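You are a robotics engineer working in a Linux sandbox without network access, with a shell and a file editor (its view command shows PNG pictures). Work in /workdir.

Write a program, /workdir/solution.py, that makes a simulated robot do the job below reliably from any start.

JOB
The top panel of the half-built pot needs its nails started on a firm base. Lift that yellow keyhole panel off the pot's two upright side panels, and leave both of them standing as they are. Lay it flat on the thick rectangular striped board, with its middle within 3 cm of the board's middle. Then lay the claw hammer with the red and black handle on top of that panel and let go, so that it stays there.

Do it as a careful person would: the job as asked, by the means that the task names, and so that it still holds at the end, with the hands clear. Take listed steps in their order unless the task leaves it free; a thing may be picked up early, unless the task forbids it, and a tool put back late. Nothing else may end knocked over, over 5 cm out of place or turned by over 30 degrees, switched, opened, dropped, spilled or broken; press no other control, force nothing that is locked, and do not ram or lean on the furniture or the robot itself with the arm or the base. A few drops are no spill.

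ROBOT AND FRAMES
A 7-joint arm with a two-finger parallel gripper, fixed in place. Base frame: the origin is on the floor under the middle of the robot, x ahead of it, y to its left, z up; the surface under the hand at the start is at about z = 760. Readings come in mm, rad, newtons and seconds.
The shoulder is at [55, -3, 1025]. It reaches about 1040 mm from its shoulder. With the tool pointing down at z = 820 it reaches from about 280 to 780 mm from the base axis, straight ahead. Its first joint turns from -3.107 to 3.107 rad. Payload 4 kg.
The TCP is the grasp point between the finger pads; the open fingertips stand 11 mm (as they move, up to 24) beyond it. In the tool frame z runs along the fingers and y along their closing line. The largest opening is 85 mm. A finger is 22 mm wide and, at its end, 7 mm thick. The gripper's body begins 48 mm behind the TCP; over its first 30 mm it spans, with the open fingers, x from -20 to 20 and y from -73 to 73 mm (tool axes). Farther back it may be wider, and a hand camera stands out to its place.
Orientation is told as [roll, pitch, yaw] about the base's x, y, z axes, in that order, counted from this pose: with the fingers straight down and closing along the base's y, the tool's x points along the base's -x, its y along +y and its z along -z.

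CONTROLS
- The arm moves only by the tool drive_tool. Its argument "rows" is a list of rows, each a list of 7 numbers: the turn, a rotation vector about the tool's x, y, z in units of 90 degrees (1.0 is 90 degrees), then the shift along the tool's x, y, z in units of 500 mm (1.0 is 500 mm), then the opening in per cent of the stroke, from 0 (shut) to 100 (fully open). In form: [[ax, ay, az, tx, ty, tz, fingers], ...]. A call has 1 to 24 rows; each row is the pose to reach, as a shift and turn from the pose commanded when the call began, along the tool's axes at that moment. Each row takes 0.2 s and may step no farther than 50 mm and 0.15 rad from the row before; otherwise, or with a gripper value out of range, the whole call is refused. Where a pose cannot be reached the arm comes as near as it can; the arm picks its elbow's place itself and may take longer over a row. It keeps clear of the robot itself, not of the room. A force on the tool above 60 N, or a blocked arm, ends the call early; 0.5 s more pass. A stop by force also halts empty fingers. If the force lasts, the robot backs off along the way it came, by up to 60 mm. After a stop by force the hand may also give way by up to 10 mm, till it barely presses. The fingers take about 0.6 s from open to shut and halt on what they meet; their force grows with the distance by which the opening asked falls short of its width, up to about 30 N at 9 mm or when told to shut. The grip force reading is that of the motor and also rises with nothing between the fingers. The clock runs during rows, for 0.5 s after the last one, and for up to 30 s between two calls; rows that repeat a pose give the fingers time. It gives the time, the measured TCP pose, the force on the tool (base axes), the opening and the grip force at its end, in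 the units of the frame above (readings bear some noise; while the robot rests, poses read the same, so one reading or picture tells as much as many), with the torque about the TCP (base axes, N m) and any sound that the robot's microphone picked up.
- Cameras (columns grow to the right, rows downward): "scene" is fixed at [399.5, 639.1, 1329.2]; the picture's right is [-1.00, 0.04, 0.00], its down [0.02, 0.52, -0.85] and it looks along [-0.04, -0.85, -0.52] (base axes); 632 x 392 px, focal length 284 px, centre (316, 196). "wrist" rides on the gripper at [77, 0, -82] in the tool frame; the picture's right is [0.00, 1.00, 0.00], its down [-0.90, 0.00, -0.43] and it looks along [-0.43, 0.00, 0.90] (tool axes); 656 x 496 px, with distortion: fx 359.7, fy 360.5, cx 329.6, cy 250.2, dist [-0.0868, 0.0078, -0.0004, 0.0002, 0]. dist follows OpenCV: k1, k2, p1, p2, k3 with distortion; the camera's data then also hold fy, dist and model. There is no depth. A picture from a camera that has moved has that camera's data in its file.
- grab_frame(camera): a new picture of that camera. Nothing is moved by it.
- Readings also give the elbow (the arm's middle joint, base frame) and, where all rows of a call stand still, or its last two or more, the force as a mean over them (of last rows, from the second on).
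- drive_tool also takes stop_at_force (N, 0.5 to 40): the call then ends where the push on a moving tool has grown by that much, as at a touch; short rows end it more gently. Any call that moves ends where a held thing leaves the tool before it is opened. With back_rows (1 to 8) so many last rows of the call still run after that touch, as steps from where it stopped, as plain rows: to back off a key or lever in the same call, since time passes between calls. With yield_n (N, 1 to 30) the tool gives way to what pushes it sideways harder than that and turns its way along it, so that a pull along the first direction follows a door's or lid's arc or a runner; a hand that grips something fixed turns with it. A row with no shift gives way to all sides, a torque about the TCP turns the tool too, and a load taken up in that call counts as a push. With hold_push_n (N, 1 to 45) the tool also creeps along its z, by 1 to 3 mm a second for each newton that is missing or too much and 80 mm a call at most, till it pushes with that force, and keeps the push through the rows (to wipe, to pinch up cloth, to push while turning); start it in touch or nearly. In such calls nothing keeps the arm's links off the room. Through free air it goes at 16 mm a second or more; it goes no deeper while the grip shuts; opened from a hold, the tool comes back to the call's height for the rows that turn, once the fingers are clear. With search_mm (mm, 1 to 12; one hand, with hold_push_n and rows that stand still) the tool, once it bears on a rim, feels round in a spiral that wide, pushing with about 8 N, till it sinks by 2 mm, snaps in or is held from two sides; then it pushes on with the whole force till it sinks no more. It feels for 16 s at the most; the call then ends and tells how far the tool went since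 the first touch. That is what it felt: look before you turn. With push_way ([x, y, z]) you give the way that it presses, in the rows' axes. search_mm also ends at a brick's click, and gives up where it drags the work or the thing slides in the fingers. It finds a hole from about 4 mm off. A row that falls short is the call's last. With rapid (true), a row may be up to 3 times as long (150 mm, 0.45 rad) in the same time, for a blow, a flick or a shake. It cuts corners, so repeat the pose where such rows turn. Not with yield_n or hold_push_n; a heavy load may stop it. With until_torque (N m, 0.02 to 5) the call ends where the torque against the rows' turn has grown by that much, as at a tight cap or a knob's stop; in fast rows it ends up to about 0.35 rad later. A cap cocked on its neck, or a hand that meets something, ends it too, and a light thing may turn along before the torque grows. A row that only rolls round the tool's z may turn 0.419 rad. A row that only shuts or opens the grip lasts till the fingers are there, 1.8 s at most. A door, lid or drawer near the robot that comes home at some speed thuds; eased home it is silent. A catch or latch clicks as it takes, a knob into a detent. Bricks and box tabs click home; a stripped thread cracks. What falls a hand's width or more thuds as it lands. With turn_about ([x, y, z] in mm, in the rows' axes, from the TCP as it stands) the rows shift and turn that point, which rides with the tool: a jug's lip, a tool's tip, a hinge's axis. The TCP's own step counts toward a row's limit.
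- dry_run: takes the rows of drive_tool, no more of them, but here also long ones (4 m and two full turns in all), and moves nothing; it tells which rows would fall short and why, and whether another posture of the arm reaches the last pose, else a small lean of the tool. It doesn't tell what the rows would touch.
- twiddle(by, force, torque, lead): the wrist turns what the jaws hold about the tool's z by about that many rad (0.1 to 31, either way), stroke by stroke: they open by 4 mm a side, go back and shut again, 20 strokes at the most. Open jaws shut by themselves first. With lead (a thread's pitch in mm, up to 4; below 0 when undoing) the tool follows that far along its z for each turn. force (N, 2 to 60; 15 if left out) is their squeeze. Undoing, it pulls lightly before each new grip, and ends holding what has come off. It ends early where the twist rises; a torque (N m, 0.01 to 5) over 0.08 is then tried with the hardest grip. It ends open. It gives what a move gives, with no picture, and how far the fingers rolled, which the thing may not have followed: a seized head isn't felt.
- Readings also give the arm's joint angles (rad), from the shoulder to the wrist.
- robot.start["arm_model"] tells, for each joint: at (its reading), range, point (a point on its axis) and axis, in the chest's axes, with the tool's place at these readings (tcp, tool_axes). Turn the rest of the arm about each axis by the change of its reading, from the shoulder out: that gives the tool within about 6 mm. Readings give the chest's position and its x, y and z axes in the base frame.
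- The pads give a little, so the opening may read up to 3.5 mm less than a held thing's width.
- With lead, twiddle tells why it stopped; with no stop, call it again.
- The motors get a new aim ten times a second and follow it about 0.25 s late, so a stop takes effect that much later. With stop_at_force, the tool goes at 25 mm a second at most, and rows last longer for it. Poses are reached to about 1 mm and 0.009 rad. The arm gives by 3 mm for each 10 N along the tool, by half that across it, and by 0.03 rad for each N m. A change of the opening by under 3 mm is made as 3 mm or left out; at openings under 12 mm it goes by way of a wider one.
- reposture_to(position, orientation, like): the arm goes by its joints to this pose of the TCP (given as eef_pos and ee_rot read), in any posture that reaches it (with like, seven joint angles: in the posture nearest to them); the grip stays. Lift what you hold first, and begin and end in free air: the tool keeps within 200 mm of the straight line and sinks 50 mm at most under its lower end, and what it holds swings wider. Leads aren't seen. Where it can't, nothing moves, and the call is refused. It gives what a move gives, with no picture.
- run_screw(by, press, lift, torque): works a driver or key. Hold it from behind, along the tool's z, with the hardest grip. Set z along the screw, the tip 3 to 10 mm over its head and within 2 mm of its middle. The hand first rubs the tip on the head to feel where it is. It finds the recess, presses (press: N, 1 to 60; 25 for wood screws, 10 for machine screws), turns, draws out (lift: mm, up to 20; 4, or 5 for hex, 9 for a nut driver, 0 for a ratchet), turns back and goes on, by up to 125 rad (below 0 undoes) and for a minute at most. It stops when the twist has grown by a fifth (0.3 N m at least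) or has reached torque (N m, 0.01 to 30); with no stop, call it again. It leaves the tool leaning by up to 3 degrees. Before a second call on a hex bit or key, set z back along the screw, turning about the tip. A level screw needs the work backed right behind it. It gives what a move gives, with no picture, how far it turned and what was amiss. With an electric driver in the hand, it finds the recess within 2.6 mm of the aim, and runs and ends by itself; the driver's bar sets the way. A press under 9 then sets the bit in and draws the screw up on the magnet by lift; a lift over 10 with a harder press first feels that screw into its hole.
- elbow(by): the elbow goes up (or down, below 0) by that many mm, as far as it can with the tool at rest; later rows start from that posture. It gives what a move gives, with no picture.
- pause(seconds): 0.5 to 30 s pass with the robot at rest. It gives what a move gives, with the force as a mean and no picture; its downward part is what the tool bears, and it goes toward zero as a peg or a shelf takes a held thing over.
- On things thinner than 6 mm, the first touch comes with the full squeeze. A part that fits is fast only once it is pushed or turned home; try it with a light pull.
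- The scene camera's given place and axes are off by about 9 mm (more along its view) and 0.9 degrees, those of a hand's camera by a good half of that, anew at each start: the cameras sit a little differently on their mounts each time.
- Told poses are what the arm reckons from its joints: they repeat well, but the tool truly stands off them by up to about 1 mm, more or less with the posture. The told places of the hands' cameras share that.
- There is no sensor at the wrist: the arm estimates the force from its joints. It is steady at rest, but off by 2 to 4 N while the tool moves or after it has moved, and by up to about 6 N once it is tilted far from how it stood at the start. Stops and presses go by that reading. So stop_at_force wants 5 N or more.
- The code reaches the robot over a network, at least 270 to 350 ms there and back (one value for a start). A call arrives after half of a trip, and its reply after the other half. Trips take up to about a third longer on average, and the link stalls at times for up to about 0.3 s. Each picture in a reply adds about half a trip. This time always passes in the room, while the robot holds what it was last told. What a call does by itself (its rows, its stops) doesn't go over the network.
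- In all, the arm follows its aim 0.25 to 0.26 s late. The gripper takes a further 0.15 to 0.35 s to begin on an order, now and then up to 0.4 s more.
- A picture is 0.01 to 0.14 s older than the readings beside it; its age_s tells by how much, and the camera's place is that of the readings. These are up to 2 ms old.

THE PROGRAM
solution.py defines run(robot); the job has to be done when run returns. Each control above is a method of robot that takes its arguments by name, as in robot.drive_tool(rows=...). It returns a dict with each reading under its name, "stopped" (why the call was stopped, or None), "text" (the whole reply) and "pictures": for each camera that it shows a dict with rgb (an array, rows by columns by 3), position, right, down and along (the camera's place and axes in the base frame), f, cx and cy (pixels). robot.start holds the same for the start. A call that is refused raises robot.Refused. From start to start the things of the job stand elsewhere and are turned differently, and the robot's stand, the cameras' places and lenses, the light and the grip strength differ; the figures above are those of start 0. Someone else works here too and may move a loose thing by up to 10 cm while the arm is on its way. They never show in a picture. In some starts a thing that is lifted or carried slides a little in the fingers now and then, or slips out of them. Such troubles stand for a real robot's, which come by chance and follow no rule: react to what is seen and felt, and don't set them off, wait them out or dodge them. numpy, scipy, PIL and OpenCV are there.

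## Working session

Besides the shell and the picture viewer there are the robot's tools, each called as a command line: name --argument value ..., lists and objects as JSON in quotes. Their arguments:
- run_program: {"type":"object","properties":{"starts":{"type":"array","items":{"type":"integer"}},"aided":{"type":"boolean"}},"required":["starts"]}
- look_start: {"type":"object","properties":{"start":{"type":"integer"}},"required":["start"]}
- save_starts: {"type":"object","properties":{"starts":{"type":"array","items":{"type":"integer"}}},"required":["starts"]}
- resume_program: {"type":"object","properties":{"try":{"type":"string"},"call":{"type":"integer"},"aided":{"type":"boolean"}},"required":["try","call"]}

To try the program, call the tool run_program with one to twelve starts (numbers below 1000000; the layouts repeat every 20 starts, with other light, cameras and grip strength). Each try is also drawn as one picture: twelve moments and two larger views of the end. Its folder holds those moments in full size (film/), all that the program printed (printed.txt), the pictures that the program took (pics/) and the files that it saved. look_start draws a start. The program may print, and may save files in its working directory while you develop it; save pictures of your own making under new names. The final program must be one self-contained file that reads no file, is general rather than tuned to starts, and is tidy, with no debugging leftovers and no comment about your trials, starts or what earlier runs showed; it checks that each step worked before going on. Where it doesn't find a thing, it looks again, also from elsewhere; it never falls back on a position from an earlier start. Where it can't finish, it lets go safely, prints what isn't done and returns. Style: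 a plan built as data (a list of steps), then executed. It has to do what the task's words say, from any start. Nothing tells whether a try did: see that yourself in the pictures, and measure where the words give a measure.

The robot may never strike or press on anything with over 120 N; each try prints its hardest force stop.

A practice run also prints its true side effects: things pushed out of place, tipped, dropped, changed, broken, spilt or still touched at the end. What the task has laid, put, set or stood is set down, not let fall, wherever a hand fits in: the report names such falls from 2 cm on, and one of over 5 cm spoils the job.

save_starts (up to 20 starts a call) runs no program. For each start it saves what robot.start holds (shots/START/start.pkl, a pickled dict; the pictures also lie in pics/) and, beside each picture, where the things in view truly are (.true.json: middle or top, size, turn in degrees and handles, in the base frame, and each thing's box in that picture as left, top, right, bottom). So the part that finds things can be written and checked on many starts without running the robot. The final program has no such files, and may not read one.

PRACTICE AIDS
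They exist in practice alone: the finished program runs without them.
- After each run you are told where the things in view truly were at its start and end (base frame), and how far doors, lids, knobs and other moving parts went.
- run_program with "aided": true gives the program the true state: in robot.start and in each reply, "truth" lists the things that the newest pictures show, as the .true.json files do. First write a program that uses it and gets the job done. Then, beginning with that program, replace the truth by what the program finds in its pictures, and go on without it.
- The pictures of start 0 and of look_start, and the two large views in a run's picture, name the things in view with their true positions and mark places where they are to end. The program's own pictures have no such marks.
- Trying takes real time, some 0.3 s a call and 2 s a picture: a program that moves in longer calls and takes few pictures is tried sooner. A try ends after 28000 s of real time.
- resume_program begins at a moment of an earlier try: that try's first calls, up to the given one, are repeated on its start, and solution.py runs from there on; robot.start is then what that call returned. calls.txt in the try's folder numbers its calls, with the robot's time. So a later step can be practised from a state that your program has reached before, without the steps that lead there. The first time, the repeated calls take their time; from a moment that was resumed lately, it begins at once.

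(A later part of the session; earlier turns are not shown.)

View /tmp/m.png

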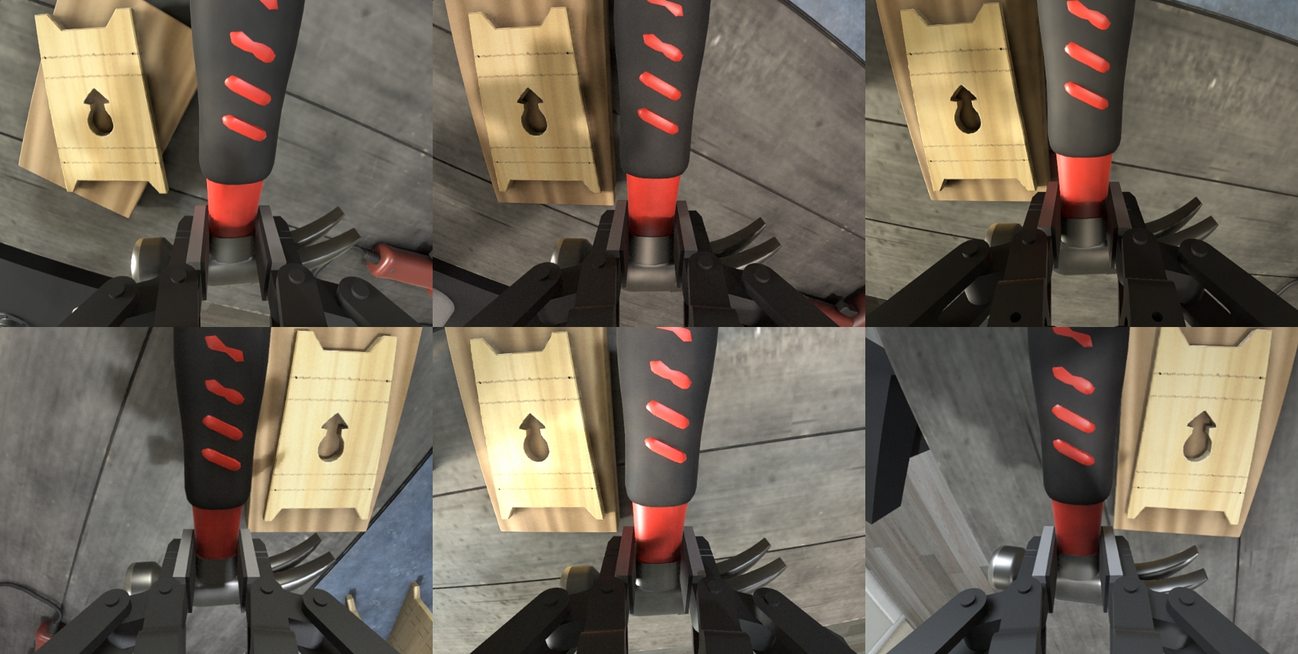

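run_program --starts '[100,101,102,103,104,105,106,107,108,114,116,117]' --aided true

```text
start 100: the program ran to its end; ended at 163 s after 69 calls; force stops 0; side effects: none; picture: runs/012_start100/film.png
truly, at the start (base frame, mm): drilled keyhole panel middle [812.0, -177.0, 836.0], turned 38.0 degrees; scrap board middle [468.0, 134.0, 772.0], turned -94.0 degrees; claw hammer middle [593.0, -238.0, 773.0], turned -123.0 degrees; plain panel middle [841.0, -146.0, 798.0], turned 123.0 degrees; plain panel middle [776.0, -197.0, 798.0], turned 133.0 degrees; drill trigger middle [399.0, -479.0, 785.0], slid to -0.0 (shut 0.0, open 8.0); electric drill middle [410.0, -472.0, 784.0], turned -8.0 degrees; drill chuck middle [500.0, -544.0, 791.0], turned to -0.0 degrees (shut 0.0, open 360.0); clear tub middle [748.0, -328.0, 789.0], turned -121.0 degrees; nail jug middle [772.0, -497.0, 822.0], turned 11.0 degrees
truly, at the end (base frame, mm): drilled keyhole panel middle [468.0, 134.0, 790.0], turned 86.0 degrees; scrap board middle [468.0, 134.0, 772.0], turned -94.0 degrees; claw hammer middle [479.0, 125.0, 807.0], turned -5.0 degrees; plain panel middle [841.0, -146.0, 798.0], turned 123.0 degrees; plain panel middle [776.0, -197.0, 798.0], turned 133.0 degrees; wooden pot middle [572.0, 303.0, 841.0], turned -88.0 degrees; tool drawer middle [405.0, 80.0, 636.0], slid to 0.0 (shut 0.0, open 300.0); wooden pot middle [673.0, 318.0, 842.0], turned -89.0 degrees; wooden pot middle [664.0, 422.0, 841.0], turned -88.0 degrees
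truly, parts that move: drill trigger slides from 0 (shut) to 8 (open) mm: -0 at the start, -0 to -0 on the way, -0 at the end; drill chuck turns from 0 (shut) to 360 (open) degrees: -0 at the start, -0 to -0 on the way, -0 at the end; tool drawer slides from 0 (shut) to 300 (open) mm: 0 at the start, 0 to 0 on the way, 0 at the end
Done: the panel lies on the board and the hammer on the panel.

start 101: the program ran to its end; ended at 195 s after 79 calls; force stops 0; side effects: none; picture: runs/012_start101/film.png
truly, at the start (base frame, mm): drilled keyhole panel middle [812.0, -227.0, 836.0], turned 38.0 degrees; scrap board middle [510.0, -35.0, 772.0], turned 22.0 degrees; claw hammer middle [593.0, -288.0, 773.0], turned -123.0 degrees; plain panel middle [841.0, -196.0, 798.0], turned 123.0 degrees; plain panel middle [776.0, -247.0, 798.0], turned 133.0 degrees; drill trigger middle [399.0, -529.0, 785.0], slid to -0.0 (shut 0.0, open 8.0); electric drill middle [410.0, -522.0, 784.0], turned -8.0 degrees; clear tub middle [748.0, -378.0, 789.0], turned -121.0 degrees; drill chuck middle [500.0, -594.0, 791.0], turned to -0.0 degrees (shut 0.0, open 360.0); nail middle [750.0, -390.0, 763.0], turned -50.0 degrees; nail jug middle [772.0, -547.0, 822.0], turned 11.0 degrees
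truly, at the end (base frame, mm): drilled keyhole panel middle [510.0, -35.0, 790.0], turned -158.0 degrees; scrap board middle [510.0, -35.0, 772.0], turned 22.0 degrees; claw hammer middle [513.0, -21.0, 807.0], turned 111.0 degrees; plain panel middle [841.0, -196.0, 798.0], turned 123.0 degrees; plain panel middle [776.0, -247.0, 798.0], turned 133.0 degrees; wooden pot middle [572.0, 253.0, 841.0], turned -88.0 degrees; wooden pot middle [673.0, 268.0, 842.0], turned -89.0 degrees; drilled keyhole panel middle [821.0, 61.0, 799.0], turned -118.0 degrees
truly, parts that move: drill trigger slides from 0 (shut) to 8 (open) mm: -0 at the start, -0 to -0 on the way, -0 at the end; drill chuck turns from 0 (shut) to 360 (open) degrees: -0 at the start, -0 to -0 on the way, -0 at the end
Done: the panel lies on the board and the hammer on the panel.

start 102: the program ran to its end; ended at 167 s after 72 calls; force stops 0; side effects: none; picture: runs/012_start102/film.png
truly, at the start (base frame, mm): drilled keyhole panel middle [812.0, -177.0, 836.0], turned 38.0 degrees; scrap board middle [455.0, 35.0, 772.0], turned 114.0 degrees; claw hammer middle [593.0, -238.0, 773.0], turned -123.0 degrees; plain panel middle [841.0, -146.0, 798.0], turned 123.0 degrees; plain panel middle [776.0, -197.0, 798.0], turned 133.0 degrees; wooden pot middle [572.0, 303.0, 841.0], turned -88.0 degrees; drilled keyhole panel middle [821.0, 111.0, 799.0], turned -118.0 degrees; wooden pot middle [673.0, 318.0, 842.0], turned -89.0 degrees; rubber mat middle [828.0, 6.0, 761.0], turned -90.0 degrees
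truly, at the end (base frame, mm): drilled keyhole panel middle [455.0, 34.0, 790.0], turned 114.0 degrees; scrap board middle [455.0, 35.0, 772.0], turned 114.0 degrees; claw hammer middle [469.0, 31.0, 807.0], turned 23.0 degrees; plain panel middle [841.0, -146.0, 798.0], turned 123.0 degrees; plain panel middle [776.0, -197.0, 798.0], turned 133.0 degrees; wooden pot middle [572.0, 303.0, 841.0], turned -88.0 degrees; wooden pot middle [673.0, 318.0, 842.0], turned -89.0 degrees
truly, parts that move: drill trigger slides from 0 (shut) to 8 (open) mm: -0 at the start, -0 to -0 on the way, -0 at the end; drill chuck turns from 0 (shut) to 360 (open) degrees: -0 at the start, -0 to -0 on the way, -0 at the end
Done: the panel lies on the board and the hammer on the panel.

start 103: the program ran to its end; ended at 217 s after 86 calls; force stops 0; side effects: none; picture: runs/012_start103/film.png
truly, at the start (base frame, mm): drilled keyhole panel middle [862.0, -127.0, 836.0], turned 38.0 degrees; scrap board middle [579.0, 54.0, 772.0], turned 163.0 degrees; claw hammer middle [643.0, -188.0, 773.0], turned -123.0 degrees; plain panel middle [891.0, -96.0, 798.0], turned 123.0 degrees; plain panel middle [826.0, -147.0, 798.0], turned 133.0 degrees; wooden pot middle [622.0, 353.0, 841.0], turned -88.0 degrees; wooden pot middle [723.0, 368.0, 842.0], turned -89.0 degrees
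truly, at the end (base frame, mm): drilled keyhole panel middle [580.0, 54.0, 790.0], turned 164.0 degrees; scrap board middle [579.0, 54.0, 772.0], turned 163.0 degrees; claw hammer middle [591.0, 63.0, 807.0], turned 72.0 degrees; plain panel middle [891.0, -96.0, 798.0], turned 123.0 degrees; plain panel middle [826.0, -147.0, 798.0], turned 133.0 degrees; wooden pot middle [622.0, 353.0, 841.0], turned -88.0 degrees; wooden pot middle [723.0, 368.0, 842.0], turned -89.0 degrees; drilled keyhole panel middle [871.0, 161.0, 799.0], turned -118.0 degrees
truly, parts that move: drill chuck turns from 0 (shut) to 360 (open) degrees: -0 at the start, -0 to -0 on the way, -0 at the end; drill trigger slides from 0 (shut) to 8 (open) mm: -0 at the start, -0 to -0 on the way, -0 at the end
Done: the panel lies on the board and the hammer on the panel.

start 104: the program ran to its end; ended at 168 s after 69 calls; force stops 0; side effects: none; picture: runs/012_start104/film.png
truly, at the start (base frame, mm): drilled keyhole panel middle [862.0, 23.0, 836.0], turned 38.0 degrees; scrap board middle [569.0, 188.0, 772.0], turned -70.0 degrees; claw hammer middle [643.0, -38.0, 773.0], turned -123.0 degrees; plain panel middle [891.0, 54.0, 798.0], turned 123.0 degrees; plain panel middle [826.0, 3.0, 798.0], turned 133.0 degrees; drill trigger middle [449.0, -279.0, 785.0], slid to -0.0 (shut 0.0, open 8.0); electric drill middle [460.0, -272.0, 784.0], turned -8.0 degrees; drill chuck middle [550.0, -344.0, 791.0], turned to -0.0 degrees (shut 0.0, open 360.0)
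truly, at the end (base frame, mm): drilled keyhole panel middle [569.0, 188.0, 790.0], turned 110.0 degrees; scrap board middle [569.0, 188.0, 772.0], turned -70.0 degrees; claw hammer middle [584.0, 186.0, 807.0], turned 19.0 degrees; plain panel middle [891.0, 54.0, 798.0], turned 123.0 degrees; plain panel middle [826.0, 3.0, 798.0], turned 133.0 degrees; wooden pot middle [622.0, 503.0, 841.0], turned -88.0 degrees
truly, parts that move: drill trigger slides from 0 (shut) to 8 (open) mm: -0 at the start, -0 to -0 on the way, -0 at the end; drill chuck turns from 0 (shut) to 360 (open) degrees: -0 at the start, -0 to -0 on the way, -0 at the end; pliers handle turns from 0 (shut) to 30 (open) degrees: 0 at the start, 0 to 0 on the way, 0 at the end
Done: the panel lies on the board and the hammer on the panel.

start 105: the program ran to its end; ended at 198 s after 83 calls; force stops 0; side effects: none; picture: runs/012_start105/film.png
truly, at the start (base frame, mm): drilled keyhole panel middle [812.0, -177.0, 836.0], turned 38.0 degrees; scrap board middle [448.0, 100.0, 772.0], turned 104.0 degrees; claw hammer middle [593.0, -238.0, 773.0], turned -123.0 degrees; plain panel middle [841.0, -146.0, 798.0], turned 123.0 degrees; plain panel middle [776.0, -197.0, 798.0], turned 133.0 degrees; drill trigger middle [399.0, -479.0, 785.0], slid to -0.0 (shut 0.0, open 8.0); electric drill middle [410.0, -472.0, 784.0], turned -8.0 degrees; drill chuck middle [500.0, -544.0, 791.0], turned to -0.0 degrees (shut 0.0, open 360.0)
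truly, at the end (base frame, mm): drilled keyhole panel middle [449.0, 100.0, 790.0], turned 105.0 degrees; scrap board middle [448.0, 100.0, 772.0], turned 104.0 degrees; claw hammer middle [463.0, 96.0, 807.0], turned 13.0 degrees; plain panel middle [841.0, -146.0, 798.0], turned 123.0 degrees; plain panel middle [776.0, -197.0, 798.0], turned 133.0 degrees; wooden pot middle [572.0, 303.0, 841.0], turned -88.0 degrees; wooden pot middle [673.0, 318.0, 842.0], turned -89.0 degrees
truly, parts that move: drill trigger slides from 0 (shut) to 8 (open) mm: -0 at the start, -0 to -0 on the way, -0 at the end; drill chuck turns from 0 (shut) to 360 (open) degrees: -0 at the start, -0 to -0 on the way, -0 at the end; pliers handle turns from 0 (shut) to 30 (open) degrees: 0 at the start, 0 to 0 on the way, 0 at the end
Done: the panel lies on the board and the hammer on the panel.

start 106: the program ran to its end; ended at 178 s after 75 calls; force stops 0; side effects: none; picture: runs/012_start106/film.png
truly, at the start (base frame, mm): drilled keyhole panel middle [862.0, -227.0, 836.0], turned 38.0 degrees; scrap board middle [598.0, -106.0, 772.0], turned 91.0 degrees; claw hammer middle [643.0, -288.0, 773.0], turned -123.0 degrees; plain panel middle [891.0, -196.0, 798.0], turned 123.0 degrees; plain panel middle [826.0, -247.0, 798.0], turned 133.0 degrees; drill trigger middle [449.0, -529.0, 785.0], slid to -0.0 (shut 0.0, open 8.0); electric drill middle [460.0, -522.0, 784.0], turned -8.0 degrees
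truly, at the end (base frame, mm): drilled keyhole panel middle [599.0, -106.0, 790.0], turned 91.0 degrees; scrap board middle [598.0, -106.0, 772.0], turned 91.0 degrees; claw hammer middle [611.0, -116.0, 807.0], turned -2.0 degrees; plain panel middle [891.0, -196.0, 798.0], turned 123.0 degrees; plain panel middle [826.0, -247.0, 798.0], turned 133.0 degrees; wooden pot middle [622.0, 253.0, 841.0], turned -88.0 degrees; tool drawer middle [455.0, 30.0, 636.0], slid to 0.0 (shut 0.0, open 300.0); drilled keyhole panel middle [871.0, 61.0, 799.0], turned -118.0 degrees; rubber mat middle [878.0, -44.0, 761.0], turned -90.0 degrees; wooden pot middle [723.0, 268.0, 842.0], turned -89.0 degrees
truly, parts that move: drill trigger slides from 0 (shut) to 8 (open) mm: -0 at the start, -0 to -0 on the way, -0 at the end; drill chuck turns from 0 (shut) to 360 (open) degrees: -0 at the start, -0 to -0 on the way, -0 at the end; pliers handle turns from 0 (shut) to 30 (open) degrees: 0 at the start, 0 to 0 on the way, 0 at the end; tool drawer slides from 0 (shut) to 300 (open) mm: 0 at the start, 0 to 0 on the way, 0 at the end
Done: the panel lies on the board and the hammer on the panel.

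start 107: the program ran to its end; ended at 184 s after 76 calls; force stops 0; side effects: none; picture: runs/012_start107/film.png
truly, at the start (base frame, mm): drilled keyhole panel middle [862.0, -277.0, 836.0], turned 38.0 degrees; scrap board middle [568.0, 45.0, 772.0], turned 72.0 degrees; claw hammer middle [643.0, -338.0, 773.0], turned -123.0 degrees; plain panel middle [891.0, -246.0, 798.0], turned 123.0 degrees; plain panel middle [826.0, -297.0, 798.0], turned 133.0 degrees; wooden pot middle [622.0, 203.0, 841.0], turned -88.0 degrees; wooden pot middle [723.0, 218.0, 842.0], turned -89.0 degrees; wooden pot middle [714.0, 322.0, 841.0], turned -88.0 degrees; wooden pot middle [715.0, 425.0, 841.0], turned 2.0 degrees; wooden pot middle [837.0, 331.0, 842.0], turned -85.0 degrees; wooden pot middle [703.0, 533.0, 841.0], turned -83.0 degrees; wooden pot middle [860.0, 214.0, 841.0], turned -86.0 degrees; wooden pot middle [819.0, 436.0, 841.0], turned -88.0 degrees
truly, at the end (base frame, mm): drilled keyhole panel middle [569.0, 45.0, 790.0], turned 72.0 degrees; scrap board middle [568.0, 45.0, 772.0], turned 72.0 degrees; claw hammer middle [579.0, 34.0, 807.0], turned -19.0 degrees; plain panel middle [891.0, -246.0, 798.0], turned 123.0 degrees; plain panel middle [826.0, -297.0, 798.0], turned 133.0 degrees; wooden pot middle [622.0, 203.0, 841.0], turned -88.0 degrees; wooden pot middle [723.0, 218.0, 842.0], turned -89.0 degrees; wooden pot middle [714.0, 322.0, 841.0], turned -88.0 degrees; drilled keyhole panel middle [871.0, 11.0, 799.0], turned -118.0 degrees; wooden pot middle [860.0, 214.0, 841.0], turned -86.0 degrees
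truly, parts that move: drill trigger slides from 0 (shut) to 8 (open) mm: -0 at the start, -0 to -0 on the way, -0 at the end; drill chuck turns from 0 (shut) to 360 (open) degrees: -0 at the start, -0 to -0 on the way, -0 at the end
Done: the panel lies on the board and the hammer on the panel.

start 108: the program ran to its end; ended at 167 s after 70 calls; force stops 0; side effects: none; picture: runs/012_start108/film.png
truly, at the start (base frame, mm): drilled keyhole panel middle [812.0, -327.0, 836.0], turned 38.0 degrees; scrap board middle [501.0, -171.0, 772.0], turned 115.0 degrees; claw hammer middle [593.0, -388.0, 773.0], turned -123.0 degrees; plain panel middle [841.0, -296.0, 798.0], turned 123.0 degrees; plain panel middle [776.0, -347.0, 798.0], turned 133.0 degrees
truly, at the end (base frame, mm): drilled keyhole panel middle [502.0, -170.0, 790.0], turned 115.0 degrees; scrap board middle [501.0, -171.0, 772.0], turned 115.0 degrees; claw hammer middle [517.0, -172.0, 807.0], turned 24.0 degrees; plain panel middle [841.0, -296.0, 798.0], turned 123.0 degrees; plain panel middle [776.0, -347.0, 798.0], turned 133.0 degrees; wooden pot middle [572.0, 153.0, 841.0], turned -88.0 degrees; wooden pot middle [673.0, 168.0, 842.0], turned -89.0 degrees
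truly, parts that move: drill trigger slides from 0 (shut) to 8 (open) mm: -0 at the start, -0 to -0 on the way, -0 at the end; drill chuck turns from 0 (shut) to 360 (open) degrees: -0 at the start, -0 to -0 on the way, -0 at the end
Done: the panel lies on the board and the hammer on the panel.

start 114: the program ran to its end; ended at 172 s after 71 calls; force stops 0; side effects: none; picture: runs/012_start114/film.png
truly, at the start (base frame, mm): drilled keyhole panel middle [812.0, -327.0, 836.0], turned 38.0 degrees; scrap board middle [468.0, -35.0, 772.0], turned -91.0 degrees; claw hammer middle [593.0, -388.0, 773.0], turned -123.0 degrees; plain panel middle [841.0, -296.0, 798.0], turned 123.0 degrees; plain panel middle [776.0, -347.0, 798.0], turned 133.0 degrees; wooden pot middle [572.0, 153.0, 841.0], turned -88.0 degrees; wooden pot middle [673.0, 168.0, 842.0], turned -89.0 degrees; drilled keyhole panel middle [821.0, -39.0, 799.0], turned -118.0 degrees; drilled keyhole panel middle [843.0, -12.0, 793.0], turned -109.0 degrees
truly, at the end (base frame, mm): drilled keyhole panel middle [468.0, -36.0, 790.0], turned 104.0 degrees; scrap board middle [468.0, -35.0, 772.0], turned -91.0 degrees; claw hammer middle [481.0, -40.0, 807.0], turned 12.0 degrees; plain panel middle [841.0, -296.0, 798.0], turned 123.0 degrees; plain panel middle [776.0, -347.0, 798.0], turned 133.0 degrees; wooden pot middle [572.0, 153.0, 841.0], turned -88.0 degrees; wooden pot middle [673.0, 168.0, 842.0], turned -89.0 degrees; wooden pot middle [664.0, 272.0, 841.0], turned -88.0 degrees
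truly, parts that move: drill trigger slides from 0 (shut) to 8 (open) mm: -0 at the start, -0 to -0 on the way, -0 at the end; drill chuck turns from 0 (shut) to 360 (open) degrees: -0 at the start, -0 to -0 on the way, -0 at the end
Done: the panel lies on the board and the hammer on the panel.

start 116: the program ran to its end; ended at 192 s after 78 calls; force stops 0; side effects: none; picture: runs/012_start116/film.png
truly, at the start (base frame, mm): drilled keyhole panel middle [862.0, -77.0, 836.0], turned 38.0 degrees; scrap board middle [599.0, 107.0, 772.0], turned -163.0 degrees; claw hammer middle [643.0, -138.0, 773.0], turned -123.0 degrees; plain panel middle [891.0, -46.0, 798.0], turned 123.0 degrees; plain panel middle [826.0, -97.0, 798.0], turned 133.0 degrees
truly, at the end (base frame, mm): drilled keyhole panel middle [598.0, 107.0, 790.0], turned -162.0 degrees; scrap board middle [599.0, 107.0, 772.0], turned -163.0 degrees; claw hammer middle [602.0, 121.0, 807.0], turned 107.0 degrees; plain panel middle [891.0, -46.0, 798.0], turned 123.0 degrees; plain panel middle [826.0, -97.0, 798.0], turned 133.0 degrees; wooden pot middle [622.0, 403.0, 841.0], turned -88.0 degrees; wooden pot middle [723.0, 418.0, 842.0], turned -89.0 degrees; drilled keyhole panel middle [871.0, 211.0, 799.0], turned -118.0 degrees; rubber mat middle [878.0, 106.0, 761.0], turned -90.0 degrees; nail middle [772.0, -191.0, 763.0], turned -3.0 degrees; drilled keyhole panel middle [893.0, 238.0, 793.0], turned -109.0 degrees; nail middle [750.0, -215.0, 763.0], turned -15.0 degrees
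truly, parts that move: drill trigger slides from 0 (shut) to 8 (open) mm: -0 at the start, -0 to -0 on the way, -0 at the end; drill chuck turns from 0 (shut) to 360 (open) degrees: -0 at the start, -0 to -0 on the way, -0 at the end
Done: the panel lies on the board and the hammer on the panel.

start 117: the program ran to its end; ended at 167 s after 71 calls; force stops 0; side effects: none; picture: runs/012_start117/film.png
truly, at the start (base frame, mm): drilled keyhole panel middle [862.0, -277.0, 836.0], turned 38.0 degrees; scrap board middle [578.0, -27.0, 772.0], turned 80.0 degrees; claw hammer middle [643.0, -338.0, 773.0], turned -123.0 degrees; plain panel middle [891.0, -246.0, 798.0], turned 123.0 degrees; plain panel middle [826.0, -297.0, 798.0], turned 133.0 degrees; wooden pot middle [622.0, 203.0, 841.0], turned -88.0 degrees; wooden pot middle [723.0, 218.0, 842.0], turned -89.0 degrees
truly, at the end (base frame, mm): drilled keyhole panel middle [578.0, -28.0, 790.0], turned 81.0 degrees; scrap board middle [578.0, -27.0, 772.0], turned 80.0 degrees; claw hammer middle [589.0, -39.0, 807.0], turned -10.0 degrees; plain panel middle [891.0, -246.0, 798.0], turned 123.0 degrees; plain panel middle [826.0, -297.0, 798.0], turned 133.0 degrees; wooden pot middle [622.0, 203.0, 841.0], turned -88.0 degrees; wooden pot middle [723.0, 218.0, 842.0], turned -89.0 degrees; drilled keyhole panel middle [871.0, 11.0, 799.0], turned -118.0 degrees; wooden pot middle [714.0, 322.0, 841.0], turned -88.0 degrees
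truly, parts that move: drill trigger slides from 0 (shut) to 8 (open) mm: -0 at the start, -0 to -0 on the way, -0 at the end
Done: the panel lies on the board and the hammer on the panel.
```

```bash
cd /workdir && cat build.sh && wc -l src/*.py dev/log.py && cat src/1_geometry.py src/2_vision.py
```

```text
#!/bin/sh
cd /workdir; cat src/1_geometry.py src/2_vision.py src/3_motion.py src/4_job.py > solution.py
[ "$1" = dev ] && cat dev/log.py >> solution.py
python -c "import ast;ast.parse(open('solution.py').read())"; wc -l solution.py
  160 src/1_geometry.py
  399 src/2_vision.py
  153 src/3_motion.py
  354 src/4_job.py
   42 dev/log.py
 1108 total
"""Move the pot's keyhole panel onto the striped board, then lay the hammer on it.

The panel is wider than the jaws, so it is pinched between its keyhole and one long
edge. All things are found with the hand camera, whose mount is first measured
against the fingers. Lengths are in mm and angles in rad.
"""
from collections import namedtuple
from contextlib import suppress

import cv2
import numpy as np
from scipy.ndimage import map_coordinates
from scipy.optimize import least_squares
from scipy.spatial.transform import Rotation

UP = np.array([0.0, 0.0, 1.0])
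TABLE_Z = 760.0
CARRY_Z = TABLE_Z + 145.0
CLEAR_Z = TABLE_Z + 220.0

# The robot.
TOOL_DOWN = np.diag([-1.0, 1.0, -1.0])
SHOULDER = np.array([60.0, 0.0, 1025.0])
WRIST_LENGTH = 309.5
WRIST_NEAREST, WRIST_FARTHEST = 250.0, 730.0
STROKE, EMPTY_OPENING = 85.0, 6.0
PAD_HALF_WIDTH = 11.0
# A pad's edges, from the middle of its tip: two ends, the brighter side, points to take.
PAD_EDGES = (
    ((11.0, 7.4, -34.5), (11.0, 7.4, -13.0), (0, -1, 0), 8),
    ((11.0, 2.1, -34.5), (11.0, 2.1, -5.0), (0, 1, 0), 8),
    ((-11.0, 0.5, -34.5), (-11.0, 0.5, -5.0), (-1, 0, 0), 12),
    ((-6.0, 0.4, 0.0), (6.0, 0.4, 0.0), (0, 0, 1), 8),
    ((11.0, 2.8, -37.9), (11.0, 6.5, -37.9), (0, 0, 1), 6),
    ((-8.0, 0.5, -37.5), (8.0, 0.5, -37.5), (0, 0, 1), 6),
    ((9.8, 2.2, -1.2), (9.8, 6.0, -1.2), (0, 0, 0), 6))


# ---------------------------------------------------------------- geometry

class Pose(namedtuple("Pose", "p R")):
    """A place and a set of axes."""

    def at(self, points):
        return np.asarray(points, float) @ self.R.T + self.p

    def times(self, other):
        return Pose(self.at(other.p), self.R @ other.R)

    def inverse(self):
        return Pose(-self.R.T @ self.p, self.R.T)

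    def moved(self, shift):
        return Pose(self.p + shift, self.R)

    @property
    def yaw(self):
        return azimuth(self.R[:, 0])

    @property
    def tilt(self):
        return np.arccos(np.clip(self.R[2, 2], -1, 1))


def turn(vector):
    return Rotation.from_rotvec(vector).as_matrix()


def turn_of(matrix):
    return Rotation.from_matrix(matrix).as_rotvec()


def heading(angle):
    return np.array([np.cos(angle), np.sin(angle), 0.0])


def azimuth(vector):
    return np.arctan2(vector[1], vector[0])


def wrap(angle):
    return (angle + np.pi) % (2 * np.pi) - np.pi


def flat_distance(a, b):
    return np.hypot(a[0] - b[0], a[1] - b[1])


def gap(a, b):
    """The shift and the turn between two poses."""
    return np.linalg.norm(a.p - b.p), np.linalg.norm(turn_of(a.R.T @ b.R))


def lying(place, yaw, slope=0.0):
    """A thing turned by yaw, with its y axis raised by slope."""
    return Pose(np.asarray(place, float), turn(yaw * UP) @ turn([slope, 0, 0]))


def box(xs, ys, zs):
    return np.array([(x, y, z) for x in xs for y in ys for z in zs], float)


def tool_axes(yaw, lean):
    """Fingers down and leaning toward yaw, with the camera on that side."""
    return turn((yaw + np.pi) * UP) @ turn([0, lean, 0]) @ TOOL_DOWN


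def tip_reach(opening):
    """How far the fingertips stand beyond the TCP; their links swing on an arc."""
    return np.sqrt(57.15 ** 2 - (opening / 2 - 4.9) ** 2) - 32.6


class Shape:
    """A flat thing with a mirror-symmetric outline; its origin is mid top face."""

    def __init__(self, half_outline, thickness, half_hole=()):
        self.thickness = thickness
        self.corners = self._mirrored(half_outline)
        rims = [self._rim(self.corners, 1)]
        if half_hole:
            rims.append(self._rim(self._mirrored(half_hole), -1))
        self.points, self.normals = (np.concatenate(part) for part in zip(*rims))
        self.in_hole = np.arange(len(self.points)) >= len(rims[0][0])

    @staticmethod
    def _mirrored(half):
        return np.array([(x, y, 0.0) for x, y in half]
                        + [(-x, y, 0.0) for x, y in half[::-1] if x])

    @staticmethod
    def _rim(corners, outward):
        points, normals = [], []
        for a, b in zip(corners, np.roll(corners, -1, 0)):
            length = np.linalg.norm(b - a)
            count = max(1, int(length / 5) - 1)
            for k in range(count):
                points.append(a + (b - a) * (k + 1) / (count + 1))
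                normals.append(outward * np.cross(UP, b - a) / length)
        return np.array(points), np.array(normals)


# The things. The panel's y axis points to its wide end.
PANEL = Shape(
    [(36.2, 66), (46.3, 80), (53, 80), (39, -80), (27.9, -80), (18.5, -68)], 10.0,
    [(2.7, 19.4), (7.4, 17), (10.6, 12.6), (11.6, 7.6), (10.3, 2.2), (6.3, -4.4),
     (6.3, -9.3), (11.5, -10), (0, -23)])
PANEL_TAPER = 0.087
PANEL_BODY = np.r_[box((-55, 55), (82,), (-10, 0)), box((-41, 41), (-82,), (-10, 0))]
BOARD = Shape([(65, 100), (65, -100)], 25.0)
BOARD_TOP = TABLE_Z + BOARD.thickness
LAID_TOP = BOARD_TOP + PANEL.thickness
POT_TOP = TABLE_Z + 81.0
POT_SLOPE = 0.166

# The hammer's origin is the middle of its red neck; its x axis runs down the handle.
HAMMER_RADIUS = 13.0
HAMMER_SKIN = 7.5
HAMMER_STRIPES = (40.0, 52.0, 64.0, 76.0)
HAMMER_DOT = 103.0
HAMMER_PARTS = (box((-30, 122), (-19, 19), (-14, 15)), box((-60, -24), (-68, 68), (-14, 16)))


# ---------------------------------------------------------------- pictures

def to_pixels(points, lens):
    """Pixels of points that are given in a camera's own axes."""
    depth = np.maximum(points[..., 2], 1.0)
    x, y = points[..., 0] / depth, points[..., 1] / depth
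    k1, k2, p1, p2, k3 = lens["dist"]
    r = x * x + y * y
    gain = 1 + r * (k1 + r * (k2 + r * k3))
    u = x * gain + 2 * p1 * x * y + p2 * (r + 2 * x * x)
    v = y * gain + p1 * (r + 2 * y * y) + 2 * p2 * x * y
    return np.stack([lens["cx"] + lens["f"] * u, lens["cy"] + lens["fy"] * v], -1)


def sample(image, pixels, order=1):
    return map_coordinates(image, [pixels[..., 1], pixels[..., 0]], order=order, mode="nearest")


def pixel_normals(project, points, along):
    """Pixels of edge points, and the unit normals of those edges in the picture."""
    pixels = project(points)
    tangent = project(points + along) - pixels
    tangent /= np.linalg.norm(tangent, axis=1, keepdims=True) + 1e-9
    return pixels, np.stack([tangent[:, 1], -tangent[:, 0]], 1)


def steps_across(image, pixels, normals, span):
    """Offsets along the normals, and by how much the image falls at each of them."""
    offsets = np.arange(-span - 1, span + 1.01, 0.25)
    profile = sample(image, pixels[:, None] + offsets[:, None] * normals[:, None])
    return offsets[4:-4], profile[:, :-8] - profile[:, 8:]


def strongest(offsets, strength):
    """Offset and height of the peak in each row."""
    peak = strength.max(1)
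    near = np.abs(offsets - offsets[strength.argmax(1)][:, None]) <= 1.0
    weight = np.clip(strength - 0.7 * peak[:, None], 0, None) * near + 1e-12
    return (weight * offsets).sum(1) / weight.sum(1), peak


def told_camera(picture):
    axes = np.column_stack([picture["right"], picture["down"], picture["along"]])
    return Pose(np.array(picture["position"], float), Rotation.from_matrix(axes).as_matrix())


def pad_edges(opening):
    """Points on the pads' visible edges: place, direction, brighter side and finger."""
    rows = []
    for side in (-1, 1):
        for a, b, bright, count in PAD_EDGES:
            a, b = ((np.array(end) + [0, opening / 2, tip_reach(opening)]) * [1, side, 1]
                    for end in (a, b))
            rows += [[*point, *(b - a) / np.linalg.norm(b - a), *np.multiply(bright, [1, side, 1]), side]
                     for point in np.linspace(a, b, count)]
    rows = np.array(rows)
    return rows[:, :3], rows[:, 3:6], rows[:, 6:9], rows[:, 9]


class HandCamera:
    """The hand camera's true mount and its white balance."""

    def __init__(self, start):
        picture = start["pictures"]["wrist"]
        self.lens = {key: picture[key] for key in ("f", "fy", "cx", "cy", "dist")}
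        self.told = tool_pose(start).inverse().times(told_camera(picture))
        self.error = np.zeros(6)
        self.white = np.ones(3)

    def mount(self, error=None):
        error = self.error if error is None else error
        return self.told.times(Pose(error[:3], turn(error[3:])))

    def pixels(self, tool_points, error=None):
        return to_pixels(self.mount(error).inverse().at(tool_points), self.lens)

    def balance(self, pictures):
        """Take the commonest tint, that of the bench, as grey."""
        rgb = np.concatenate([p["rgb"][:280:4, ::4].reshape(-1, 3) for p in pictures]) + 1.0
        tint = rgb / rgb.mean(1, keepdims=True)
        white = np.median(tint, 0)
        for _ in range(8):
            white = np.average(tint, 0, np.exp(-((tint - white) ** 2).sum(1) / 0.004) + 1e-12)
        self.white = white

    def calibrate(self, pictures, opening):
        """Fit the mount to the pads in these pictures; gives the share of edges that fit."""
        images = [cv2.GaussianBlur(np.log(p["rgb"].mean(2, dtype=np.float32) + 12), (0, 0), 0.6)
                  for p in pictures]
        points, along, bright, side = pad_edges(opening)
        one_way = bright.any(1)
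        doubt = np.array([5, 5, 5, 0.002, 0.002, 0.005])

        def edges_at(error):
            pixels, normals = pixel_normals(lambda p: self.pixels(p, error), points, along)
            to_bright = ((self.pixels(points + bright, error) - pixels) * normals).sum(1)
            return pixels, np.where(to_bright[:, None] > 0, -normals, normals)

        def signed(fall):
            return np.where(one_way.reshape(-1, *[1] * (fall.ndim - 1)), fall, np.abs(fall))

        def shifted_targets(depth):
            pixels, normals = edges_at(np.array([0, 0, depth, 0, 0, 0.0]))
            votes = 0
            for image in images:
                before, after = (np.array([cv2.getRectSubPix(image, (91, 91), tuple(p)) for p in spots])
                                 for spots in (pixels - normals, pixels + normals))
                votes = votes + np.tanh(signed(before - after) / 0.2)
            maps = [votes[side == s].sum(0) for s in (-1, 1)]
            both = sum(cv2.dilate(m, np.ones((7, 5), np.uint8)) for m in maps)
            v, u = np.unravel_index(both.argmax(), both.shape)
            window = np.zeros_like(both)
            window[max(v - 3, 0):v + 4, max(u - 2, 0):u + 3] = 1
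            shifts = [np.array(cv2.minMaxLoc((m + 1e3) * window)[3]) - 45 for m in maps]
            return both.max(), pixels + np.where(side[:, None] < 0, *shifts), normals

        def misses(error):
            return ((self.pixels(points, error) - target) * normals).sum(1)

        _, target, normals = max(map(shifted_targets, np.arange(-16, 16.1, 1.0)), key=lambda r: r[0])
        weight = np.ones(len(points))
        for span in (0, 3, 2, 2):
            if span:
                pixels, normals = edges_at(self.error)
                found = [steps_across(image, pixels, normals, span) for image in images]
                offset, peak = strongest(found[0][0], np.mean([signed(f[1]) for f in found], 0))
                target, weight = pixels + offset[:, None] * normals, np.tanh(np.maximum(peak, 0) / 0.12)
            self.error = least_squares(lambda e: np.r_[weight * misses(e), 0.8 * e / doubt], self.error,
                                       loss="soft_l1", f_scale=0.7, x_scale=doubt).x
        return np.mean((np.abs(misses(self.error)) < 1.0) & (weight > 0.4))


def tool_pose(reading):
    axes = Rotation.from_euler("xyz", reading["ee_rot"]).as_matrix() @ TOOL_DOWN
    return Pose(np.array(reading["eef_pos"], float), axes)


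class View:
    """One picture of the hand camera, with the fingers masked out."""

    def __init__(self, picture, camera, opening):
        self.lens = camera.lens
        self.tool = told_camera(picture).times(camera.told.inverse())
        self.eye = self.tool.times(camera.mount())
        self.to_eye = self.eye.inverse()
        rgb = cv2.GaussianBlur((picture["rgb"] / camera.white).astype(np.float32), (0, 0), 0.6)
        r, g, b = np.moveaxis(rgb, 2, 0)
        self.light = g
        self.yellow = (r + g) / 2 - b
        overexposed = picture["rgb"][..., :2].min(2) > 232
        self.wood = (self.yellow > 0.07 * g + 4) & (r - g < 1.8 * (g - b)) | overexposed
        self.red = np.where(np.abs(g - b) < 0.4 * (r - g), (r - g) / (r + 25), 0)
        self.free = np.zeros(g.shape, np.uint8)
        self.free[3:-8, 3:-3] = 1
        self._hide_fingers(opening)

    def _hide_fingers(self, opening):
        tip, y = tip_reach(opening), opening / 2
        pad = [(13, y - 1.5, tip + 1), (13, y + 9, tip + 1), (9, y + 17, tip - 8),
               (13, y - 1.5, tip - 40), (14, y + 20, tip - 36)]
        links = [(16, y - 1, tip - 42), (12, y + 30, tip - 33), (14, 78, -56), (20, y / 2, -62)]
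        for side in (-1, 1):
            for part in (pad, links):
                self.hide(self.tool.at([(sx * a, side * b, c) for a, b, c in part for sx in (-1, 1)]))

    def hide(self, corners):
        """Mask out the convex body with these corners."""
        corners = np.asarray(corners)
        share = np.linspace(0, 1, 5)[:, None, None, None]
        points = (corners[:, None] * share + corners * (1 - share)).reshape(-1, 3)
        hull = cv2.convexHull(np.clip(self.project(points), -3000, 3000).astype(np.int32))
        cv2.fillConvexPoly(self.free, hull, 0)

    def project(self, points):
        return to_pixels(self.to_eye.at(points), self.lens)

    def shows(self, pixels):
        return sample(self.free, pixels, 0) > 0

    def on_level(self, pixel, z):
        """The point at height z that a pixel shows."""
        lens = self.lens
        matrix = np.array([[lens["f"], 0, lens["cx"]], [0, lens["fy"], lens["cy"]], [0, 0, 1]])
        x, y = cv2.undistortPoints(np.array([[pixel]], float), matrix, np.array(lens["dist"]))[0, 0]
        ray = self.eye.R @ [x, y, 1.0]
        return self.eye.p + ray * (z - self.eye.p[2]) / min(ray[2], -0.05)

    def scale(self, point):
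        """Pixels per mm at that point."""
        return self.lens["f"] / max(self.to_eye.at(point)[2], 30.0)


# ---------------------------------------------------------------- finding things

Fit = namedtuple("Fit", "pose support seen pinned")
FREE = np.eye(6)
LEVEL = FREE[[0, 1, 5]]


def rim_points(view, shape, pose):
    """The rim that bounds a shape in this view: for the board, the foot of a near side."""
    points = shape.points.copy()
    facing = ((pose.inverse().at(view.eye.p) - points) * shape.normals).sum(1) > 0
    if shape is BOARD:
        points[facing, 2] -= shape.thickness
    return points, facing


def fit_outline(view, shape, pose, slack, freedom=FREE):
    """Refine a pose, right to about slack mm, on the picture's edges.

    The rows of freedom are the shifts and turns that are allowed. Gives the share of the
    visible rim that lies on an edge, the share of the rim that is visible, and whether
    those edges hold the shape both along and across.
    """
    doubt = np.where(freedom[:, :3].any(1), 30.0, 0.3)
    along = np.cross(shape.normals, UP)
    tolerance = max(0.9, (0.6 if freedom is FREE else 1.3) * view.scale(pose.p))

    def stepped(step):
        shift, angles = np.split(step @ freedom, 2)
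        return Pose(pose.p + shift, turn(angles) @ pose.R)

    for share, least in ((1.0, 3), (0.7, 3), (0.4, 3), (0, 3), (0, 2), (0, 2)):
        span = max(share * slack * view.scale(pose.p), least, tolerance)
        points, facing = rim_points(view, shape, pose)
        pixels, normals = pixel_normals(view.project, pose.at(points), along @ pose.R.T)
        seen = view.shows(pixels + span * normals) & view.shows(pixels - span * normals)
        offsets, yellow = steps_across(view.yellow, pixels, normals, round(span))
        _, light = steps_across(view.light, pixels, normals, round(span))
        strength = np.maximum(yellow, 0) + np.maximum(light, 0) * (0.15 if shape is BOARD else 0.6)
        offset, peak = strongest(offsets, strength * (1 - 0.3 * (offsets / span) ** 2))
        good = seen & (peak > 4.0)
        if good.sum() < 15:
            return Fit(pose, 0.0, seen.mean(), False)
        weight = good * np.tanh(peak / 12.0) * np.where(facing, 0.5, 1.0)
        target = pixels + offset[:, None] * normals

        def misses(step):
            return ((view.project(stepped(step).at(points)) - target) * normals).sum(1)

        step = least_squares(lambda s: np.r_[weight * misses(s), s / doubt], np.zeros(len(freedom)),
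                             loss="cauchy", f_scale=max(0.5, span / 4), x_scale=doubt, max_nfev=12).x
        on_edge = good & (np.abs(misses(step)) < tolerance)
        pose = stepped(step)
    pinned = np.linalg.svd(shape.normals * on_edge[:, None], compute_uv=False)[1] ** 2 > 4.5
    return Fit(pose, on_edge.sum() / seen.sum(), seen.mean(), pinned)


def refit(view, shape, pose, freedom=FREE):
    """The best fit of a shape that should be within a centimetre of this pose."""
    fits = [fit_outline(view, shape, pose, slack, freedom) for slack in (2.0, 4.0, 8.0)]
    best = max(fits, key=lambda fit: fit.support - 0.01 * np.linalg.norm(fit.pose.p - pose.p))
    return fit_outline(view, shape, best.pose, 2.0, freedom)


def refit_held_panel(view, pose):
    """A pinched panel can only slide between the pads and turn about their closing line."""
    starts = [Pose(pose.p + slide * pose.R[:, 1], turn(tip * view.tool.R[:, 1]) @ pose.R)
              for slide in (0, -4, 4, -8, 8, -12, 12) for tip in (0, -0.07, 0.07)]
    return max((fit_outline(view, PANEL, start, 2.0) for start in starts),
               key=lambda fit: fit.support - np.dot((0.002, 0.3), gap(fit.pose, pose)))


def likely_poses(view, shape, z, slope, near, radius, count):
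    """Poses, best first, at which the shape's rim parts wood from a darker or greyer ground."""
    cell, margin = 2.0, 130.0
    size = int(2 * (radius + margin) / cell)
    origin = np.array([near[0], near[1]]) - radius - margin
    grid = np.moveaxis(np.indices((size, size)), 0, 2) * cell + origin
    pixels = view.project(np.dstack([grid, np.full((size, size), z)])).astype(np.float32)

    def from_above(image):
        return cv2.remap(image.astype(np.float32), pixels, None, cv2.INTER_LINEAR)

    free = from_above(view.free) > 0.99
    wood = from_above(view.wood) * free
    tone = wood + (0.0 if shape is BOARD else 2.5) * np.log(from_above(view.light) + 20)
    tone = np.where(free, tone, np.nan).astype(np.float32).ravel()
    shown = cv2.blur(free.astype(np.float32), (35, 35))
    woody = (cv2.blur(wood, (35, 35)) > 0.6 * shown) & (shown > (0.3 if radius > 200 else -1))
    woody |= (shown < 0.3) & (radius <= 200)
    places = grid[::3, ::3][woody[::3, ::3]]
    places = places[np.linalg.norm(places - near[:2], axis=1) < radius]
    if not len(places):
        return []
    yaws = np.arange(0, np.pi if shape is BOARD else 2 * np.pi, np.radians(6))
    probes = np.array([shape.points[::2] + side * 5.0 * shape.normals[::2] for side in (-1, 1)])
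    scores = []
    for yaw in yaws:
        turned = lying([0, 0, 0], yaw, slope).at(probes)
        stretch = (view.eye.p[2] - z) / (view.eye.p[2] - z - turned[..., 2:])
        spots = (places[:, None, None] + turned[..., :2] - view.eye.p[:2]) * stretch + view.eye.p[:2]
        index = np.clip(((spots - origin) / cell + 0.5).astype(np.int32), 0, size - 1)
        values = tone[index[..., 0] * size + index[..., 1]]
        scores.append(np.nansum(np.clip(values[:, 0] - values[:, 1], -0.5, 0.5), 1))
    scores, poses = np.array(scores), []
    while len(poses) < count and scores.max() > 0:
        i, j = np.unravel_index(scores.argmax(), scores.shape)
        poses.append(lying([*places[j], z], yaws[i], slope))
        scores[np.ix_(np.abs(wrap(yaws - yaws[i])) < 0.35,
                      np.linalg.norm(places - places[j], axis=1) < 25)] = 0
    return poses


def search(view, shape, z, slope=0.0, near=None):
    """Fits of a shape whose top is at about height z, round a pose or anywhere in view."""
    if near is None:
        middle, radius = view.on_level((330, 170), z), 1.1 * (view.eye.p[2] - z)
    else:
        middle, radius = near.p, 140.0
    starts = likely_poses(view, shape, z, slope, middle, radius, 8)
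    fits = [fit_outline(view, shape, pose, 9.0, LEVEL) for pose in starts]
    if shape is PANEL:
        fits = [fit_outline(view, shape, fit.pose, 4.0) for fit in fits]
    return sorted((fit for fit in fits if fit.pinned), key=lambda fit: -fit.support * np.sqrt(fit.seen))


def share_of(view, mask, pose, half_x, half_y):
    """The mean of an image over the visible part of a rectangle on a thing's top."""
    grid = np.mgrid[-half_x:half_x:15j, -half_y:half_y:21j, 0:0:1j].reshape(3, -1).T
    pixels = view.project(pose.at(grid))
    pixels = pixels[view.shows(pixels)]
    return sample(mask.astype(np.float32), pixels).mean() if len(pixels) else np.nan


def find_hammer(view, z):
    """The hammer with its axis at height z: a red neck, red stripes and a red dot in a row."""
    red = ((view.red > 0.2) & (view.free > 0)).astype(np.uint8)
    count, _, stats, centres = cv2.connectedComponentsWithStats(red)
    blobs = []
    for k in range(1, count):
        place = view.on_level(centres[k], z + HAMMER_SKIN) - HAMMER_SKIN * UP
        ray = (view.eye.p - place) / np.linalg.norm(view.eye.p - place)
        area = stats[k, cv2.CC_STAT_AREA] / view.scale(place) ** 2 * abs(ray @ view.eye.R[:, 2])
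        blobs.append((centres[k], place, area))
    best, best_score = None, 0.0
    for _, neck, area in blobs:
        if not 300 < area < 1300:
            continue
        for centre, _, dot_area in blobs:
            way = view.on_level(centre, z + HAMMER_RADIUS) - neck
            length = np.hypot(way[0], way[1])
            if not (20 < dot_area < 220 and 0.85 < length / HAMMER_DOT < 1.17):
                continue
            pose = lying(neck, azimuth(way))
            score = hammer_score(view, pose, length / HAMMER_DOT)
            if score > max(best_score, 0.6):
                best, best_score = (pose, length / HAMMER_DOT), score
    return best


def hammer_score(view, pose, scale):
    """How well the stripes, and the black grip between them and the dot, fit a pose."""
    def redness(xs, y=0.0):
        points = [(scale * x, y, HAMMER_RADIUS) for x in xs]
        return sample(view.red, view.project(pose.at(points)))

    stripes = np.mean([redness(x + np.arange(-5, 6)).max() > 0.13 for x in HAMMER_STRIPES])
    plain = np.mean(np.r_[redness((26, 29, 87, 91)), redness((88, 100), 11), redness((88, 100), -11)] < 0.13)
    return stripes * plain


def spot_pot(view, near=None):
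    """A keyhole panel that rests, sloping, on the two side panels."""
    for fit in search(view, PANEL, POT_TOP, POT_SLOPE, near):
        if (fit.support > 0.75 and fit.seen > 0.6 and abs(fit.pose.p[2] - POT_TOP - 3) < 17
                and abs(fit.pose.R[2, 1] - POT_SLOPE) < 0.08):
            return fit.pose
    return None


def spot_panel(view, near=None):
    """A keyhole panel round a pose, whatever it rests on; else one that is flat on the bench."""
    rests = [(TABLE_Z + PANEL.thickness, 0.0)]
    if near is not None:
        fit = refit(view, PANEL, near)
        if fit.support > 0.88 and fit.seen > 0.35 and (fit.pinned or gap(fit.pose, near)[0] < 12):
            return fit.pose
        rests += [(LAID_TOP, 0.0), (POT_TOP, POT_SLOPE)]
    fits = [fit for z, slope in rests for fit in search(view, PANEL, z, slope, near)
            if fit.support > 0.68 + 0.12 / fit.seen and fit.pose.tilt < 0.5
            and (near is not None or fit.pose.p[2] < BOARD_TOP)]
    return max(fits, key=lambda fit: fit.support + 0.2 * fit.seen).pose if fits else None


def spot_board(view, near=None):
    for fit in search(view, BOARD, BOARD_TOP, near=near):
        if fit.support > 0.7 and fit.seen > 0.4 and share_of(view, view.wood, fit.pose, 58, 92) > 0.85:
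            return fit.pose
    return None


def spot_hammer(view, near=None):
    """The hammer, on the bench, the board or the laid panel, as its size in the picture tells."""
    found = [hit for z in (TABLE_Z, BOARD_TOP, LAID_TOP) if (hit := find_hammer(view, z + HAMMER_RADIUS))]
    return min(found, key=lambda hit: abs(hit[1] - 1))[0] if found else None
```

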